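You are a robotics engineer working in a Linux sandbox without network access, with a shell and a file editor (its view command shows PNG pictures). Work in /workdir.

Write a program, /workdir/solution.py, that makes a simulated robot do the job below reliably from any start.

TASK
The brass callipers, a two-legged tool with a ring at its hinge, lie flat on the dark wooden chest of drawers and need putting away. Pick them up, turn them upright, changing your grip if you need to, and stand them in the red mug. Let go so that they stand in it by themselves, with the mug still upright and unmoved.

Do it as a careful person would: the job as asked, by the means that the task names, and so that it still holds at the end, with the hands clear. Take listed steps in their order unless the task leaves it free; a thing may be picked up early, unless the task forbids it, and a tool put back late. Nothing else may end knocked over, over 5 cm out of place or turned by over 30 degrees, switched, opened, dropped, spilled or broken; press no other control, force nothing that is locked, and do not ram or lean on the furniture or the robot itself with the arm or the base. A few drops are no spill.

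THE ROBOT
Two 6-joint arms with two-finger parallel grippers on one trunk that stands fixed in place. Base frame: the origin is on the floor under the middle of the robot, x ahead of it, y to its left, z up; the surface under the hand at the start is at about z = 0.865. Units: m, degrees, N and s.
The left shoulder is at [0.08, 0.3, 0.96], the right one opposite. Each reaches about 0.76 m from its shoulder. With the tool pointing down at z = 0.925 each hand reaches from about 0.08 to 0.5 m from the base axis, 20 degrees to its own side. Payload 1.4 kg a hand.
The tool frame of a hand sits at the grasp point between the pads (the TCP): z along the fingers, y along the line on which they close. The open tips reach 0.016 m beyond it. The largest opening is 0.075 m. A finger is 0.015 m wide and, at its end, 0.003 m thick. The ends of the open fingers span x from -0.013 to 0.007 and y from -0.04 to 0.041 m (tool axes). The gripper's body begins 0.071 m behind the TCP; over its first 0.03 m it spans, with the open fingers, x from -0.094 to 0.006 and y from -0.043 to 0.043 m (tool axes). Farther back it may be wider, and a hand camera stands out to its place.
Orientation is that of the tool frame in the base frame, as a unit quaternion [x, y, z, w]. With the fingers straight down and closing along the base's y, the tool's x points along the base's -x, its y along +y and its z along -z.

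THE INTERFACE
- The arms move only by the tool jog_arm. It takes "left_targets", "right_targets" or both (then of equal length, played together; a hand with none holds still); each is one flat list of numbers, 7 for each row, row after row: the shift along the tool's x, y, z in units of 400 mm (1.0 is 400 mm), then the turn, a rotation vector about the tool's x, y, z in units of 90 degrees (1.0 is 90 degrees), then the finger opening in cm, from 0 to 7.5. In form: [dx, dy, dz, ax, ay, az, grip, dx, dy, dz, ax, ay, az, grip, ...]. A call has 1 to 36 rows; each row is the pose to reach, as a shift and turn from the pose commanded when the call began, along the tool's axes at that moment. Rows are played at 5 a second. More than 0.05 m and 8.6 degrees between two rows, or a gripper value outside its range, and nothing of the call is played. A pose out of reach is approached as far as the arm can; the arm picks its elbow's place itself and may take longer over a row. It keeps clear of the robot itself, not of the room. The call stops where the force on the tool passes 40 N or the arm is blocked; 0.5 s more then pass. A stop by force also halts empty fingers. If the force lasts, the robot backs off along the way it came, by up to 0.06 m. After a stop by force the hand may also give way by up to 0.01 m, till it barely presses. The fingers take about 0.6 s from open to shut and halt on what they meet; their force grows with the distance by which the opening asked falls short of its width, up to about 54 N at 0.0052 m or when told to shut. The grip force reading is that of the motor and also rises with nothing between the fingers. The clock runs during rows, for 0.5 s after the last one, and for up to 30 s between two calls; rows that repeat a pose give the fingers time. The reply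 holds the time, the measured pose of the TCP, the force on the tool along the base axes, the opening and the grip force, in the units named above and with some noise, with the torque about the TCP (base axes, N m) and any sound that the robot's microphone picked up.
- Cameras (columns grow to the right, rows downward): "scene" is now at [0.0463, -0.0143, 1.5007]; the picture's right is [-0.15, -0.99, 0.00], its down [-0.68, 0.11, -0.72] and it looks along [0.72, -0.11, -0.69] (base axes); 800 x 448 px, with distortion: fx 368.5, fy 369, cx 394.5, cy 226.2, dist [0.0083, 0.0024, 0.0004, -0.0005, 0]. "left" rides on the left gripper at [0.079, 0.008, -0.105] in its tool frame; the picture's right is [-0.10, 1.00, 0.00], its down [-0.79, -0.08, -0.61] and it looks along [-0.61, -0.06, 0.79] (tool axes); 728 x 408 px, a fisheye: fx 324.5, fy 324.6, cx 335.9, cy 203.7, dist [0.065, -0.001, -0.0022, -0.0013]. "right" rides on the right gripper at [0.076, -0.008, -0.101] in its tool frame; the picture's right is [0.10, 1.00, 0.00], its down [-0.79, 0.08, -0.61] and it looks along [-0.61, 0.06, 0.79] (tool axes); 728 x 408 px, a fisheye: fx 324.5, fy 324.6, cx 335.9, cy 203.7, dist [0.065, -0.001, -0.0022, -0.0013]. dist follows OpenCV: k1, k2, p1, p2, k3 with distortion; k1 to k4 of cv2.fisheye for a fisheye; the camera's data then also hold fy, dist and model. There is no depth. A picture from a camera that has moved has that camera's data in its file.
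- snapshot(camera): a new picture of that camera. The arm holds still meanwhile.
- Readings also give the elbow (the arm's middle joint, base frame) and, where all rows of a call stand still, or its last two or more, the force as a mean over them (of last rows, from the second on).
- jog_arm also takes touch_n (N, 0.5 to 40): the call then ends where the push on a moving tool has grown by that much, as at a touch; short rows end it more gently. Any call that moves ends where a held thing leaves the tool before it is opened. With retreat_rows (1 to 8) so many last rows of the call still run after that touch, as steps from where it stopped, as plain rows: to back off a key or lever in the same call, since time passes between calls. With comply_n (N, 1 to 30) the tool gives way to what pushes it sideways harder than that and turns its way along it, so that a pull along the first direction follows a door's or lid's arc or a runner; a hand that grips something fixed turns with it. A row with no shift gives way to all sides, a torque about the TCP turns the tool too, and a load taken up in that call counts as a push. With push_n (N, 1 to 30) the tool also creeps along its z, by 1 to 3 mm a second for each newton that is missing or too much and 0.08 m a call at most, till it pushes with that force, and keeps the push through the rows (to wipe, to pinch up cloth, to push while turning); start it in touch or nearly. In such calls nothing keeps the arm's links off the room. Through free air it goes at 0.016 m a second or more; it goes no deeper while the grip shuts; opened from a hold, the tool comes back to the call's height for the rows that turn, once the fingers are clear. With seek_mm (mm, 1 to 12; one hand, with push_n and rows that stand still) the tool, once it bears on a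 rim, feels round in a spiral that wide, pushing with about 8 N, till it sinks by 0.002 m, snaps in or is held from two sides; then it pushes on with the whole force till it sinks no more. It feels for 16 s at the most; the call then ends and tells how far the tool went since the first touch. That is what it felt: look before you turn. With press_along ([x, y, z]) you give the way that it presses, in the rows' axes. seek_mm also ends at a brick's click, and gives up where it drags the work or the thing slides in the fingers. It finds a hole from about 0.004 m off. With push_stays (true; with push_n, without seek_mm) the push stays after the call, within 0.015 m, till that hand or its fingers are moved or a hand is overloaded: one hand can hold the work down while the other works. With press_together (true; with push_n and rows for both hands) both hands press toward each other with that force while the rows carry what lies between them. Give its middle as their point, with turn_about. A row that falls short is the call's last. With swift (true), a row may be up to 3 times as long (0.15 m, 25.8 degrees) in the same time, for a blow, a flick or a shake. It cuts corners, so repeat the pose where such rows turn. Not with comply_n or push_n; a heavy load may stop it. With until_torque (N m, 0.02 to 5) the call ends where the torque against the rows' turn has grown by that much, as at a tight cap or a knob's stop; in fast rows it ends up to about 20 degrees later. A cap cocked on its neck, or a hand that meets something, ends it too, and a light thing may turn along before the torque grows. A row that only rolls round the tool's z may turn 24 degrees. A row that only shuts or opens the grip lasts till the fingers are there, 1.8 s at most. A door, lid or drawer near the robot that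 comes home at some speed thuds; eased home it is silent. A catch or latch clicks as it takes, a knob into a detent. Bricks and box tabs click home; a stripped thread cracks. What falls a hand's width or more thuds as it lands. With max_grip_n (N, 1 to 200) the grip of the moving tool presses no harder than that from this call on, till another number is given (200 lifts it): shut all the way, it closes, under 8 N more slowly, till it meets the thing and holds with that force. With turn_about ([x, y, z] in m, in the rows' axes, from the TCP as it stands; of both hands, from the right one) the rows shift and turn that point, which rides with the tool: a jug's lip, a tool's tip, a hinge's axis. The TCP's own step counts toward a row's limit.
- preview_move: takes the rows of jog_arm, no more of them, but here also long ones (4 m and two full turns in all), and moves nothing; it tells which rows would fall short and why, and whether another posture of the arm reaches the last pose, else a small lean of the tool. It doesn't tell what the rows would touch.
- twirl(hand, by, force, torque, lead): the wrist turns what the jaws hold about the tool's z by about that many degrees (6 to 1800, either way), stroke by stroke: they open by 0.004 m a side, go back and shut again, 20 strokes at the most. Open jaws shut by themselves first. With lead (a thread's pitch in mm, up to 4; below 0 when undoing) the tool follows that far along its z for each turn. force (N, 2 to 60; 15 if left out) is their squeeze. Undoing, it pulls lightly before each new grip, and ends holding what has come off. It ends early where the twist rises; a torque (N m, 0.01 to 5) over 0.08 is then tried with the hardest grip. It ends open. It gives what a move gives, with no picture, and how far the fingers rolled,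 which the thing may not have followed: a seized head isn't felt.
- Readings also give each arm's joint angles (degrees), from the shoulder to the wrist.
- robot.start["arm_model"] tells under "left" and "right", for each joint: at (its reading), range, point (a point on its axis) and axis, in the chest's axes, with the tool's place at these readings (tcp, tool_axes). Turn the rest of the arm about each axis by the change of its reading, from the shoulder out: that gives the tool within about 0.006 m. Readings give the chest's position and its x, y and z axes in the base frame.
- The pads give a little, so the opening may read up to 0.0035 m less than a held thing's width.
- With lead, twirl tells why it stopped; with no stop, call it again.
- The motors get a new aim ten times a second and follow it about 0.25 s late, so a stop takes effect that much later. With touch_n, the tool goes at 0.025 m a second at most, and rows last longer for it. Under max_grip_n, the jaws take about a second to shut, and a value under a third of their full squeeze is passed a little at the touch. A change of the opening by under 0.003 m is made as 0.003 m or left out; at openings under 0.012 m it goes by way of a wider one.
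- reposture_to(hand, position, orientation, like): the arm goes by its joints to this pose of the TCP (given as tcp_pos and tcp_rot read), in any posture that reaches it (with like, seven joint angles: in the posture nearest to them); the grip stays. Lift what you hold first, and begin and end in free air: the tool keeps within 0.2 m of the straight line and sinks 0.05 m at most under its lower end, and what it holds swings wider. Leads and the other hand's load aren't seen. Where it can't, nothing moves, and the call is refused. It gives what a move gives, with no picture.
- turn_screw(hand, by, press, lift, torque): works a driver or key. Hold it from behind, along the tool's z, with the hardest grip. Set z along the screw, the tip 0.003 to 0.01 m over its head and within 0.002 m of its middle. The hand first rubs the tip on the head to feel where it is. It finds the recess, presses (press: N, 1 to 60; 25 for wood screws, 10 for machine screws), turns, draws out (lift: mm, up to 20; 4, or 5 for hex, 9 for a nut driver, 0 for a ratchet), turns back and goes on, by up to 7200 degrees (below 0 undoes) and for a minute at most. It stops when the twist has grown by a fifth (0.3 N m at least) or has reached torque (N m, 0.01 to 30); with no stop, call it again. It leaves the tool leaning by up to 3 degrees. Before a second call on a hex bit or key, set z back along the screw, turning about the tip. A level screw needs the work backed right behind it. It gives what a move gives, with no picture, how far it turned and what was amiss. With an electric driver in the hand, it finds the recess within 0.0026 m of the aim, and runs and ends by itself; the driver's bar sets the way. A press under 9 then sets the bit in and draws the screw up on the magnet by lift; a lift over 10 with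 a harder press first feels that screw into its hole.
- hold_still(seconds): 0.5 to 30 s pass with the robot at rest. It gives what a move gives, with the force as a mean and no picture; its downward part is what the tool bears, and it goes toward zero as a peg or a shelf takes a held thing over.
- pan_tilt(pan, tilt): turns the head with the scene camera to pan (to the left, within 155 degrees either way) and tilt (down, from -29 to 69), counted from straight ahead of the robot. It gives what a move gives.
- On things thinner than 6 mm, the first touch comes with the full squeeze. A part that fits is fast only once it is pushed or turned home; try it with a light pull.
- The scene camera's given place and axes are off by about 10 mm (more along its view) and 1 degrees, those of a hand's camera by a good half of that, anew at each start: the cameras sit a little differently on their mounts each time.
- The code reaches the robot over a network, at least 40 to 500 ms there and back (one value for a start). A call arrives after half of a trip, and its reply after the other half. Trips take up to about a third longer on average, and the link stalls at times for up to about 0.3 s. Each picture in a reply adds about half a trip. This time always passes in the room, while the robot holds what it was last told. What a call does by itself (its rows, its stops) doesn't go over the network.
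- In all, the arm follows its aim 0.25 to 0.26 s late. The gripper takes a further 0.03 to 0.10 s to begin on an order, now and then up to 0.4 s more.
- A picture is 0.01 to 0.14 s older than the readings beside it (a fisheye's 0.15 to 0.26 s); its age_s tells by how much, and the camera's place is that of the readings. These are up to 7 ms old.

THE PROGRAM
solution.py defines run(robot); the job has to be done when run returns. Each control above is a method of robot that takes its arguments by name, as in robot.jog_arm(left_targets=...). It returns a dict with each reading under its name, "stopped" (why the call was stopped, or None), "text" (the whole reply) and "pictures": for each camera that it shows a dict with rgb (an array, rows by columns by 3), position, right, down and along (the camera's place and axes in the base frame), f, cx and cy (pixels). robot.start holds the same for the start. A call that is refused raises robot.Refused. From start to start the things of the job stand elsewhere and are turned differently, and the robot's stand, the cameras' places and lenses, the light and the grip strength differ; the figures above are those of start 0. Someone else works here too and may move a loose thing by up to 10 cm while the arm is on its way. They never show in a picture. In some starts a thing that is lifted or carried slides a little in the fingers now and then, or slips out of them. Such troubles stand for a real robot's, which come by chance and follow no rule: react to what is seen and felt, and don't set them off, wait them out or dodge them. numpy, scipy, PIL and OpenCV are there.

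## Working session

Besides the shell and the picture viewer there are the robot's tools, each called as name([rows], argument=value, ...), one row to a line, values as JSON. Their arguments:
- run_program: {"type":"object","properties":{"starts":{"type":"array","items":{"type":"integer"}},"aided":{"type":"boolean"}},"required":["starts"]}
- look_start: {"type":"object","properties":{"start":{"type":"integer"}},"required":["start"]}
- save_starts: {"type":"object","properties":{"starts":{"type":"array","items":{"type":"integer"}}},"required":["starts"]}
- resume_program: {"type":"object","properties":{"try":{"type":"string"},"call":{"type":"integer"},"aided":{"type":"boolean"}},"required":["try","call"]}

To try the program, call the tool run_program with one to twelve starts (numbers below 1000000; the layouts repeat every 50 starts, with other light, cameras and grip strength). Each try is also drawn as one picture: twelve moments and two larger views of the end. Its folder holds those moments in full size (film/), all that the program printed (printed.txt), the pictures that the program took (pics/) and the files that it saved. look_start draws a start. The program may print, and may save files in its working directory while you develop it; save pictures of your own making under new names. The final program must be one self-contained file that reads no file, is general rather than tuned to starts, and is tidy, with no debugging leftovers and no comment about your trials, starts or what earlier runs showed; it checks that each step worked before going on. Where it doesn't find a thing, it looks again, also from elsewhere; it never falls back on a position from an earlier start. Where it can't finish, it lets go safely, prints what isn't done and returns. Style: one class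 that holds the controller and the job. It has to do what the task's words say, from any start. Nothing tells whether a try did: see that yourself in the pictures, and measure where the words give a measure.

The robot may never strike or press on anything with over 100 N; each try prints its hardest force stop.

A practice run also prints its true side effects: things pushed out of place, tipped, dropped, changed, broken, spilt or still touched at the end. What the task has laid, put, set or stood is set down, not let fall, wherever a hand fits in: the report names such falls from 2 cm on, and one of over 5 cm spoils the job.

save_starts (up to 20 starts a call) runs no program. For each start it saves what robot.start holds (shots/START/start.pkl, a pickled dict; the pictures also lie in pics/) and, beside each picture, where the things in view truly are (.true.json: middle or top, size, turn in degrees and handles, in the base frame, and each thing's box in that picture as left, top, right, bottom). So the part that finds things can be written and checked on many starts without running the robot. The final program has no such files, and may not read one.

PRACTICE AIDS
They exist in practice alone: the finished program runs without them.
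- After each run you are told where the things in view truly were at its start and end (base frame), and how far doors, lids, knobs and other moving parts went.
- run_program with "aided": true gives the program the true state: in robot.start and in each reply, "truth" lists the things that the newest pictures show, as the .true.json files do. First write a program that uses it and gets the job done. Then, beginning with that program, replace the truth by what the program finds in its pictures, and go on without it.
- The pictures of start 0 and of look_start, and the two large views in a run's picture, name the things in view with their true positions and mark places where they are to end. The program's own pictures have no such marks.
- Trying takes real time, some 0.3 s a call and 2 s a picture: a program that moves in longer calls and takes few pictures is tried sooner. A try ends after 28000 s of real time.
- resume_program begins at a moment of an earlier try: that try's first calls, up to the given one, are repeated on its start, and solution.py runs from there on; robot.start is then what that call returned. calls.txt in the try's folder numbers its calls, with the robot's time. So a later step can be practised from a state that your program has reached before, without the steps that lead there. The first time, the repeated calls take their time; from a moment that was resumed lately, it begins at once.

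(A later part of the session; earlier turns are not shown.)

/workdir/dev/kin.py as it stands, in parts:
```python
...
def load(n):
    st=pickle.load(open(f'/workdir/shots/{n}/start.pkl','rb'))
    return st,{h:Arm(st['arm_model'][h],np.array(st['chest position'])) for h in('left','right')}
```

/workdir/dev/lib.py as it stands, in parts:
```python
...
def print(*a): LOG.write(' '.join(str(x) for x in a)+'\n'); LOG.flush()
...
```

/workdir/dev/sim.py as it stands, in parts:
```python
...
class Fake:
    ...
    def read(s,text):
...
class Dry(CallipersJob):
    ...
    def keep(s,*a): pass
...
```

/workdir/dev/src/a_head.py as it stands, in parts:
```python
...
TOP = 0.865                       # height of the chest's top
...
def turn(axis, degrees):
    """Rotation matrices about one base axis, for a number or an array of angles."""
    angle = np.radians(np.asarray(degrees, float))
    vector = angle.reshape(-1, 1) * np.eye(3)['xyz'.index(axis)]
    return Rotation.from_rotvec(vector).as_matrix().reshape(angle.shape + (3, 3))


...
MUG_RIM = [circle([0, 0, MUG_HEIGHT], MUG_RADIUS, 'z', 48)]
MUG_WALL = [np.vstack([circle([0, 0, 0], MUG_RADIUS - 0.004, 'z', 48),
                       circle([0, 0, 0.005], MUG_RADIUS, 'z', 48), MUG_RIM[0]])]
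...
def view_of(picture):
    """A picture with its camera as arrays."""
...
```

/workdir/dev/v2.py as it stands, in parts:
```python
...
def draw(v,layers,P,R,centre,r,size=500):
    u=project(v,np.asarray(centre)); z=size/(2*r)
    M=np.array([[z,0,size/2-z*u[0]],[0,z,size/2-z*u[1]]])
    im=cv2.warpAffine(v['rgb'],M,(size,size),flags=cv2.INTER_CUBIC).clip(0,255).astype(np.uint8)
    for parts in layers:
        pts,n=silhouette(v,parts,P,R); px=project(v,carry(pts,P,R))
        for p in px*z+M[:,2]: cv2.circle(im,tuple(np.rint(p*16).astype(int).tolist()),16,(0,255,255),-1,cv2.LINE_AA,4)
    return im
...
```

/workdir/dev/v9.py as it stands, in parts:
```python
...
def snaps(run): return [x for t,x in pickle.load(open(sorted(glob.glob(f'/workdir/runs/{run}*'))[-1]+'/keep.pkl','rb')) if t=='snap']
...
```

View /workdir/runs/020_start122/film.png

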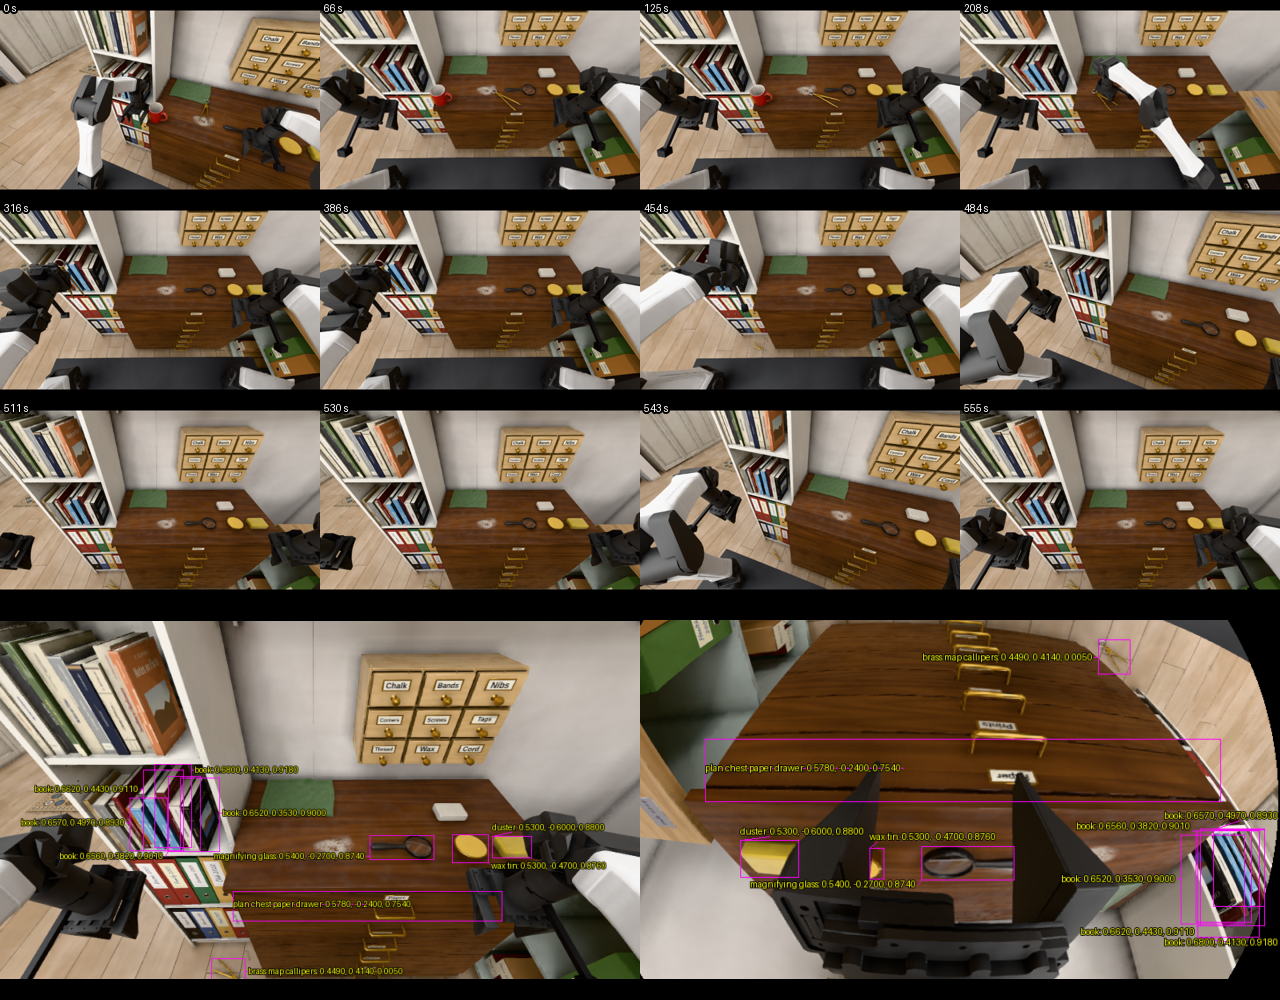

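```bash
cd /workdir; awk '/^#(108|11[0-9]|12[0-2]) /{f=1} /^#123 /{f=0} f' runs/020_start122/log.txt | grep '^mug\|snap' | cut -c1-140; awk '/^#136/{f=1} f' runs/020_start122/log.txt | grep -B1 '^mug' | grep -v '^--' | cut -c1-120 | head -24; ls runs/020_start122/pics | sed -n 20,40p | tr '\n' ' '; cat dev/mont.py; cat dev/v9.py | head -20
```

```text
#108 snap right [0.482, -0.165, 0.92] y-29 t89 None
#110 snap right [0.512, -0.127, 1.008] y-28 t14 [0.465, 0.195]
#112 snap right [0.495, 0.217, 1.074] y-65 t15 None
#113 snap scene [0.495, 0.217, 1.074] y-65 t15 None
mug 0.650 [0.4657, 0.2111, 0.865] [10.4, 57.8, -0.0]mm (0.498, 0.231)
#115 snap left [0.495, 0.217, 1.074] y-65 t15 [0.465, 0.195]
mug 0.980 [0.4707, 0.2064, 0.859] [1.5671, -0.9606, 0.0] (0.674, 0.897)
#117 snap left [0.495, 0.217, 1.073] y-65 t15 [0.465, 0.195]
mug 0.990 [0.4751, 0.2051, 0.8692] [-0.135, -1.1258, 0.0] (0.684, 1.000)
#120 snap right [0.49, 0.208, 1.052] y-65 t17 [0.465, 0.195]
#121 snap scene [0.49, 0.208, 1.052] y-65 t17 [0.465, 0.195]
mug 0.570 [0.3862, 0.3619, 0.8649] [-17.9, -46.1, 0.0]mm (0.580, 0.402)
#136 snap scene [0.477, -0.159, 0.87] y-35 t90 None
mug 0.560 [0.3861, 0.3624, 0.8649] [-35.3, -52.4, 0.0]mm (0.577, 0.356)
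#138 snap scene [0.477, -0.159, 0.87] y-35 t90 None
mug 0.560 [0.3865, 0.3627, 0.8649] [-38.4, -59.7, 0.0]mm (0.583, 0.382)
#155 snap scene [0.477, 0.071, 0.87] y-45 t90 None
mug 0.570 [0.3847, 0.3616, 0.8649] [-27.0, -40.9, 0.0]mm (0.569, 0.385)
#157 snap scene [0.477, 0.071, 0.87] y-45 t90 None
mug 0.420 [0.274, 0.1951, 0.865] [6.4, 18.7, -0.0]mm (0.133, 0.453)
#162 snap scene [0.477, 0.071, 0.87] y-45 t90 [0.184, 0.211]
mug 0.420 [0.2739, 0.195, 0.865] [-3.7, 7.5, -0.0]mm (0.136, 0.482)
#178 snap scene [0.409, 0.343, 1.084] y-82 t12 None
mug 0.590 [0.3845, 0.344, 0.8649] [-5.9, -29.5, 0.0]mm (0.627, 0.406)
#184 snap right [0.409, 0.343, 1.083] y-82 t12 None
mug 0.440 [0.4001, 0.2921, 0.8904] [-2.4, 0.2, -0.0] (0.218, 0.090)
#186 snap right [0.409, 0.343, 1.083] y-82 t12 None
mug 0.480 [0.424, 0.3251, 0.891] [1.2, -1.9, -0.0] (0.134, 0.098)
#188 snap right [0.409, 0.343, 1.083] y-82 t12 None
mug 0.540 [0.4319, 0.396, 0.7581] [-1.1, -2.8, -0.0] (0.334, 0.108)
#190 snap right [0.409, 0.343, 1.083] y-82 t12 None
mug 0.520 [0.4274, 0.3503, 0.7981] [0.7317, -1.1438, 0.0] (0.354, 0.170)
#192 snap right [0.409, 0.343, 1.083] y-82 t12 None
mug 0.530 [0.4371, 0.3348, 0.7917] [7.9, -5.2, 0.0] (0.232, 0.458)
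#194 snap right [0.409, 0.343, 1.083] y-82 t12 None
mug 0.500 [0.416, 0.3353, 0.8165] [2.5, -1.5, -0.0] (0.267, 0.145)
034_right.png 037_right.json 037_right.png 043_right.json 043_right.png 052_scene.json 052_scene.png 054_scene.json 054_scene.png 055_right.json 055_right.png 058_right.json 058_right.png 064_right.json 064_right.png 068_right.json 068_right.png 075_scene.json 075_scene.png 078_scene.json 078_scene.png import sys,glob
from PIL import Image,ImageDraw
d=sorted(glob.glob(f'/workdir/runs/{sys.argv[1]}*'))[-1]
fs=[f for f in sorted(glob.glob(d+'/pics/*.png')) if '000_' not in f]
if len(sys.argv)>2: fs=eval('fs['+sys.argv[2]+']')
w,h=533,299
W=Image.new('RGB',(w*3,h*((len(fs)+2)//3)))
for i,f in enumerate(fs):
    im=Image.open(f).resize((w,h),Image.LANCZOS); ImageDraw.Draw(im).text((3,3),f.split('/')[-1],fill=(0,255,255)); W.paste(im,(i%3*w,i//3*h))
W.save('/workdir/dev/z.png'); print(d,len(fs))
import sys,glob,pickle; sys.path.insert(0,'/workdir/dev')
from v2 import *
def snaps(run): return [x for t,x in pickle.load(open(sorted(glob.glob(f'/workdir/runs/{run}*'))[-1]+'/keep.pkl','rb')) if t=='snap']
if __name__=='__main__':
    a=snaps('011_start8')[0]; S=[s for s in snaps('011_start4') if s['camera']=='right']
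    ims=[cv2.resize(a['picture']['rgb'],(728,408))]
    v=view_of(a['picture']); ims.append(cv2.resize((np.dstack([colour_maps(v)['white']]*3)*255).astype(np.uint8),(728,408)))
    v=view_of(S[0]['picture']); m=colour_maps(v); ims+= [S[0]['picture']['rgb'],(np.dstack([m['finger']]*3)*255).astype(np.uint8)]
    cv2.imwrite('/workdir/dev/z.png',np.vstack([np.hstack(ims[:2]),np.hstack(ims[2:])])[...,::-1])
    import a_head
    fo=a_head.fit_outline
    def spy(*a):
        r=fo(*a); print('share',r[2]); return r
    a_head.fit_outline=spy
    for s in S[:2]:
        v=view_of(s['picture']); m=colour_maps(v); st=s['state']
        print(a_head.finger_offset(v,m['finger'],np.array(st['right_tcp_pos']),Rotation.from_quat(st['right_tcp_rot']).as_matrix(),st['right_finger_gap']),wood_colour(v))
```

```bash
cd /workdir; cat > dev/mugs.py <<'EOF'
import sys,glob,pickle,re; sys.path.insert(0,'/workdir/dev')
from v9 import *
S={s['n']:s for s in snaps('020_start122')}
ims=[]
for n in (113,121):
    v=view_of(S[n]['picture']); ims.append(draw(v,[MUG_WALL,MUG_RIM],np.array([0.386,0.362,TOP]) if n==121 else np.array([0.4657,0.2111,TOP]),np.eye(3),[0.43,0.28,0.9],110,500))
cv2.imwrite('/workdir/dev/z.png',np.hstack(ims)[...,::-1])
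# scene mug statistics
rows=[]
for d in sorted(glob.glob('/workdir/runs/01[5-9]*')+glob.glob('/workdir/runs/02*')):
    L=open(d+'/log.txt').read().split('\n'); first=None
    for i,l in enumerate(L):
        if l.startswith('mug') and 'snap scene' in L[i-1]:
            x=[float(t) for t in re.findall(r'-?\d+\.?\d*',l)]
            kind='survey' if L[i+1].startswith('edge') else 'other'
            rows.append((d[-12:],kind,x[0],x[-2],x[-1],x[1],x[2]))
for kind in ('survey','other'):
    a=np.array([r[2:5] for r in rows if r[1]==kind and '122' not in r[0]]); print(kind,len(a)); print(np.percentile(a,[0,2,10,50],axis=0).round(2))
print([r for r in rows if r[2]<0.7 and '122' not in r[0]])
# aim errors
E=[]
for d in sorted(glob.glob('/workdir/runs/01[5-9]*')+glob.glob('/workdir/runs/02*')):
    K=pickle.load(open(d+'/keep.pkl','rb')); T={}
    errs=[l for l in open(d+'/log.txt') if l.startswith('aim')]; k=0; out=[]
    for tag,x in K:
        if tag=='snap': T.update({t['name']:t for t in x['truth'] or []})
        if tag=='aim':
            c,m=T['brass map callipers'],T['red mug']; ax=turn('z',c['yaw']+90)@turn('y',c['tilt']-90)[:,0]
            tips=np.array(c['centre'])-0.095*ax-np.r_[m['top'][:2],TOP]
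            e=(x[0]-tips)*1000; ez=float(errs[k].split('error')[1].split(']')[0].split(',')[-1]); k+=1
            out.append('z%+.0f(h%.0f,e%.0f)'%(e[2],tips[2]*1000-95,ez-e[2]))
    print(d[-12:],*out)
EOF
python3 dev/mugs.py
```

```text
survey 188
[[0.66 0.53 0.65]
 [0.71 0.55 0.69]
 [0.77 0.57 0.77]
 [0.88 0.61 0.99]]
other 292
[[0.4  0.06 0.  ]
 [0.42 0.12 0.08]
 [0.62 0.32 0.34]
 [0.87 0.6  1.  ]]
[('s/015_start0', 'other', 0.47, 0.1, 0.0, 0.3246, 0.3564), ('s/015_start1', 'other', 0.42, 0.096, 0.29, 0.2881, 0.1161), ('s/015_start2', 'other', 0.42, 0.164, 0.2, 0.2818, 0.1653), ('s/015_start4', 'other', 0.62, 0.453, 0.225, 0.4867, 0.2089), ('s/015_start4', 'other', 0.59, 0.202, 0.338, 0.3995, 0.35), ('s/015_start5', 'other', 0.64, 0.589, 0.134, 0.3664, 0.3627), ('s/015_start7', 'other', 0.63, 0.25, 0.0, 0.3547, 0.3812), ('/016_start10', 'other', 0.63, 0.152, 0.097, 0.3513, 0.3663), ('/016_start13', 'other', 0.63, 0.186, 0.138, 0.3724, 0.3072), ('s/016_start6', 'other', 0.41, 0.204, 0.098, 0.4862, 0.0543), ('s/016_start9', 'other', 0.62, 0.135, 0.2, 0.3703, 0.3174), ('/017_start16', 'other', 0.4, 0.121, 0.486, 0.4652, 0.0462), ('/017_start16', 'other', 0.69, 0.37, 0.657, 0.4627, 0.0478), ('/017_start18', 'other', 0.4, 0.108, 0.359, 0.281, 0.1157), ('/017_start20', 'other', 0.56, 0.316, 0.546, 0.4896, 0.1393), ('/017_start20', 'survey', 0.66, 0.634, 0.913, 0.4884, 0.1387), ('/017_start21', 'survey', 0.66, 0.592, 0.886, 0.4026, 0.055), ('/017_start22', 'other', 0.62, 0.642, 0.285, 0.3982, 0.3586), ('/018_start11', 'other', 0.64, 0.163, 0.152, 0.3886, 0.3329), ('/018_start24', 'other', 0.41, 0.27, 0.096, 0.294, 0.1541), ('/018_start25', 'other', 0.58, 0.305, 0.0, 0.3919, 0.3578), ('/018_start26', 'other', 0.41, 0.273, 0.469, 0.5015, 0.1766), ('/018_start27', 'other', 0.46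, 0.101, 0.133, 0.3237, 0.3208), ('/018_start29', 'other', 0.62, 0.35, 0.519, 0.5394, 0.164), ('/019_start50', 'other', 0.61, 0.227, 0.167, 0.3366, 0.3869), ('/019_start52', 'other', 0.43, 0.142, 0.276, 0.2875, 0.1671), ('/019_start57', 'other', 0.6, 0.146, 0.192, 0.3394, 0.3594), ('/019_start66', 'other', 0.43, 0.062, 0.152, 0.2738, 0.1532), ('020_start101', 'other', 0.46, 0.137, 0.222, 0.2854, 0.1665), ('020_start101', 'other', 0.46, 0.22, 0.176, 0.3012, 0.1257), ('020_start103', 'other', 0.62, 0.381, 0.129, 0.5638, 0.0871), ('020_start105', 'other', 0.66, 0.294, 0.081, 0.3644, 0.3613), ('020_start108', 'other', 0.53, 0.148, 0.156, 0.3286, 0.3679), ('020_start109', 'other', 0.61, 0.622, 0.379, 0.3998, 0.3488), ('020_start109', 'other', 0.44, 0.098, 0.341, 0.3188, 0.1484), ('020_start110', 'other', 0.66, 0.385, 0.0, 0.49, 0.1482), ('020_start110', 'other', 0.57, 0.169, 0.086, 0.3635, 0.3512), ('020_start113', 'other', 0.66, 0.296, 0.081, 0.3585, 0.3147), ('020_start115', 'other', 0.5, 0.221, 0.558, 0.462, 0.1703), ('020_start125', 'other', 0.57, 0.795, 0.221, 0.4072, 0.3576), ('020_start127', 'other', 0.56, 0.24, 0.008, 0.3465, 0.3516)]
s/015_start0 z+4(h44,e-4) z+2(h26,e-2)
s/015_start1 z+11(h37,e-11) z+11(h0,e-11)
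s/015_start2 z-6(h55,e6) z-6(h31,e6)
s/015_start4 z+5(h43,e-5) z+5(h1,e-5)
s/015_start5 z+10(h38,e-11) z+11(h-2,e-11) z+10(h5,e-10)
s/015_start7 z-8(h56,e8) z-8(h29,e8)
/016_start10 z-1(h53,e7) z-2(h31,e7) z-3(h32,e7)
/016_start12 z+4(h29,e-15) z+5(h26,e-16)
/016_start13 z+0(h44,e0) z+1(h20,e-1)
/016_start14 z+4(h33,e-10)
/016_start15 z-5(h53,e7) z-3(h38,e7)
s/016_start6 z+8(h24,e-22) z+9(h13,e-23)
s/016_start8 z+9(h25,e-19) z+7(h9,e-19)
s/016_start9 z-2(h52,e6) z-2(h32,e7)
/017_start16 z+13(h22,e-23) z+8(h31,e-16) z+5(h13,e-16) z+9(h27,e-15) z+10(h11,e-16) z+9(h23,e-16) z+7(h23,e-17)
/017_start17 z+4(h43,e-7) z+4(h27,e-7)
/017_start18 z+2(h39,e-5) z+2(h27,e-5)
/017_start19 z+4(h31,e-13) z+4(h26,e-13)
/017_start20 z-2(h49,e5) z-2(h34,e8)
/017_start21 z-5(h43,e1) z-1(h32,e1)
/017_start22 z+13(h7,e-25) z+9(h10,e-25)
/017_start28 z+4(h40,e-6) z+2(h19,e-8) z+6(h20,e-11)
/018_start11 z+0(h52,e3) z-0(h32,e3)
/018_start23 z+3(h49,e3) z+4(h23,e3)
/018_start24 z+4(h40,e-7) z+4(h29,e-7)
/018_start25 z+4(h37,e-11) z+7(h10,e-11) z+6(h23,e-10)
/018_start26 z+3(h34,e-8) z+5(h21,e-9) z+4(h13,e-9)
/018_start27 z+2(h42,e-4) z+1(h26,e-5)
/018_start29 z+1(h44,e-2) z+2(h23,e-1)
s/018_start3 z+0(h44,e-2) z+1(h35,e-1) z-6(h35,e2) z+1(h37,e1)
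/019_start50 z+1(h38,e-2) z+1(h33,e-3)
/019_start52 z-4(h53,e6) z-3(h27,e6)
/019_start54 z-1(h41,e-6) z+1(h18,e-5) z+0(h26,e-4)
/019_start57 z-1(h56,e10) z-3(h28,e11)
/019_start62 z+3(h30,e-15) z+6(h27,e-14) z+6(h25,e-15)
/019_start66 z+9(h25,e-20) z+8(h8,e-21)
/019_start68 z+2(h39,e-6) z+3(h29,e-6)
/019_start71 z-1(h42,e-1) z-1(h34,e-1)
020_start101 z+5(h34,e-12) z+0(h25,e-10) z+2(h19,e-11) z+0(h33,e-10)
020_start103 z-5(h43,e1) z-3(h41,e1)
020_start105 z+6(h37,e-13) z+6(h6,e-14) z+5(h23,e-13)
020_start108 z+5(h31,e-15) z+6(h29,e-15)
020_start109 z-4(h56,e8) z-6(h53,e12) z-4(h45,e12) z-4(h36,e11)
020_start110 z-2(h53,e7) z-2(h33,e8)
020_start113 z+1(h43,e-2) z+2(h19,e-3) z+0(h35,e-2)
020_start115 z-9(h52,e7) z-2(h42,e7) z-1(h28,e6)
020_start117 z+4(h36,e-10) z+3(h17,e-10)
020_start122 z+15(h21,e-27)
020_start125 z+4(h33,e-10) z+6(h14,e-12)
020_start127 z+3(h44,e-4) z+1(h14,e-4) z+1(h20,e-4)
```

View /workdir/dev/z.png

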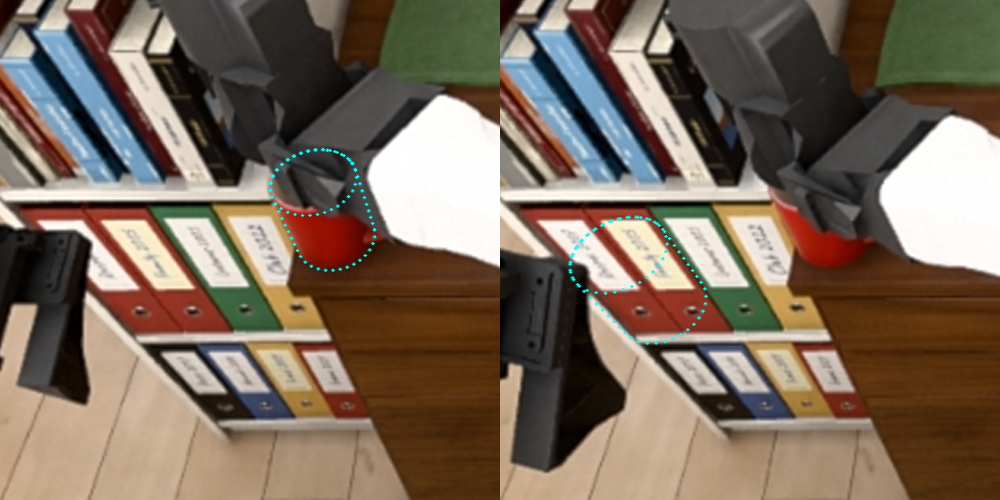

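```bash
cd /workdir; tail -32 runs/020_start103/log.txt | cut -c1-170; echo; for s in 109 110; do grep -B7 -A3 'fell short' runs/020_start$s/log.txt | cut -c1-260; echo; done
```

```text
mug 0.940 [0.5654, 0.0953, 0.8718] [1.4, -3.2, 0.0] (0.641, 1.000)
held left [-0.4, -1.0, -11.5]mm [3.9, -1.0, 6.0] 0.632
aim [0.5, 0.6, 38.2]mm error [20.6, -16.0, -2.0]mm lean [0.1859, 0.0784, 0.9794]
#87 t109 r at 559 112 1116.2 lag -1 -1 -1 r0.9 g20.4 
#88 t110 r at 559 112 1101.5 lag -1 -0 -3 r1.1 g20.4 
#89 t111 r at 558 112 1090.5 lag -2 0 -2 r1.0 g20.4 
#90 t112 r at 558 111 1085.4 lag -2 0 5 r0.3 g20.4 
#91 t113 r at 558 111 1075.2 lag -3 0 6 r0.5 g20.4 
#92 snap right [0.562, 0.111, 1.04] y-77 t11 [0.564, 0.09]
gripped [-0.2, 0.8, -0.2]mm [-0.6296, 0.0912, 0.8566] 0.488
#93 t115 r at 559 113 1051.3 lag -2 2 9 r1.1 g20.4 
#94 t116 r at 558 115 1027.9 lag -3 6 11 r1.9 g20.1 
#95 t117 r at 557 115 1023.0 lag -5 9 6 r1.9 g20.1 
#96 t118 r at 557 113 1019.1 lag -6 12 1 r1.8 g20.1 
#97 t119 r at 558 108 1012.8 lag -6 10 -6 r1.7 g20.1 
#98 t120 r at 559 108 1012.3 lag -6 10 -2 r1.5 g20.1 
#99 t121 r at 558 107 1011.6 lag -6 9 1 r1.6 g20.1 
#100 t122 r at 558 107 1011.8 lag -6 9 -3 r1.6 g20.1 
floor 0.008
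#101 t123 r at 562 104 1011.7 lag -3 6 -3 r1.2 g50.1 
#102 t126 r at 488 81 1023.4 lag 1 2 -6 r0.7 g50.1 
#103 snap left [0.586, 0.117, 0.952] y-106 t29 [0.565, 0.09]
mug 0.940 [0.5677, 0.0949, 0.8709] [1.7, -3.5, 0.0] (0.513, 0.934)
standing 0.683 [75.0, 24.0, 90.0, -5.0]
#104 t129 l at 255 359 990.9 lag 5 -1 1 r0.5 g75.0 
#105 t132 r at 249 -359 988.9 lag -0 0 -1 r0.4 g50.1 
#106 snap scene [0.586, 0.117, 0.952] y-106 t29 [0.565, 0.09]
mug 0.840 [0.5669, 0.0863, 0.865] [59.8, 12.7, 0.0]mm (0.585, 0.935)
edge 0.409 shelf [0.539, 0.188]
standing 0.468 [130.0, 6.0, -24.0, -5.0]
lying 0.280 [0.711, 0.1437, 0.8701] 10.438 0.520
cpu 21.618

#16 t49 r at 576 -97 888.9 lag -6 -1 -2 r1.4 g34.3 
#17 t51 r at 584 -95 890.0 lag -2 0 -3 r0.6 g34.3 
#18 t52 r at 583 -96 891.8 lag -0 1 -3 r0.3 g34.3 
#19 t53 r at 580 -97 887.0 lag -2 0 -7 r0.9 g34.3 
#20 snap right [0.623, -0.07, 0.872] y-90 t88 None
follow 0.900 [0.6702, -0.0748, 0.863] [6.2, 6.9, -0.4]mm [0.2441, 0.5817, 0.1877] 0.795
#21 t54 r at 585 -94 893.6 lag -5 -4 -1 r0.6 g34.3 ["right hand out of reach, approached as far as the arm can: row 1 (row 1: the arm can't take that pose from this posture; short by 0.003 m and 0.0 degrees)"]
SETBACK the right arm fell short
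#22 t56 r at 592 -91 943.4 lag 7 3 8 r2.4 g34.3 
#23 t59 r at 250 -359 983.7 lag 1 1 -6 r0.5 g34.3 
#24 snap scene [0.623, -0.07, 0.872] y-90 t88 None

#15 t54 r at 529 -52 900.9 lag 1 1 9 r1.1 g34.1 
#16 t55 r at 527 -53 887.3 lag 0 0 3 r0.5 g34.1 
#17 t56 r at 526 -53 885.0 lag -1 -0 -3 r0.4 g34.1 
#18 t58 r at 528 -52 890.7 lag 0 0 -3 r0.5 g34.1 
#19 snap right [0.573, -0.02, 0.872] y-90 t88 [0.492, 0.163]
follow 0.900 [0.6155, -0.0226, 0.8644] [8.2, 10.2, 4.0]mm [0.7993, -0.1823, 0.9779] 0.805
#20 t59 r at 533 -48 895.7 lag -3 -4 2 r0.3 g34.1 ["right hand out of reach, approached as far as the arm can: row 1 (row 1: the arm can't take that pose from this posture; short by 0.003 m and 0.0 degrees)"]
SETBACK the right arm fell short
#21 t61 r at 533 -48 924.7 lag 0 0 -10 r0.7 g34.1 
#22 t64 r at 254 -360 987.0 lag 5 -1 -3 r0.8 g34.1 
#23 snap scene [0.573, -0.02, 0.872] y-90 t88 [0.492, 0.163]
```

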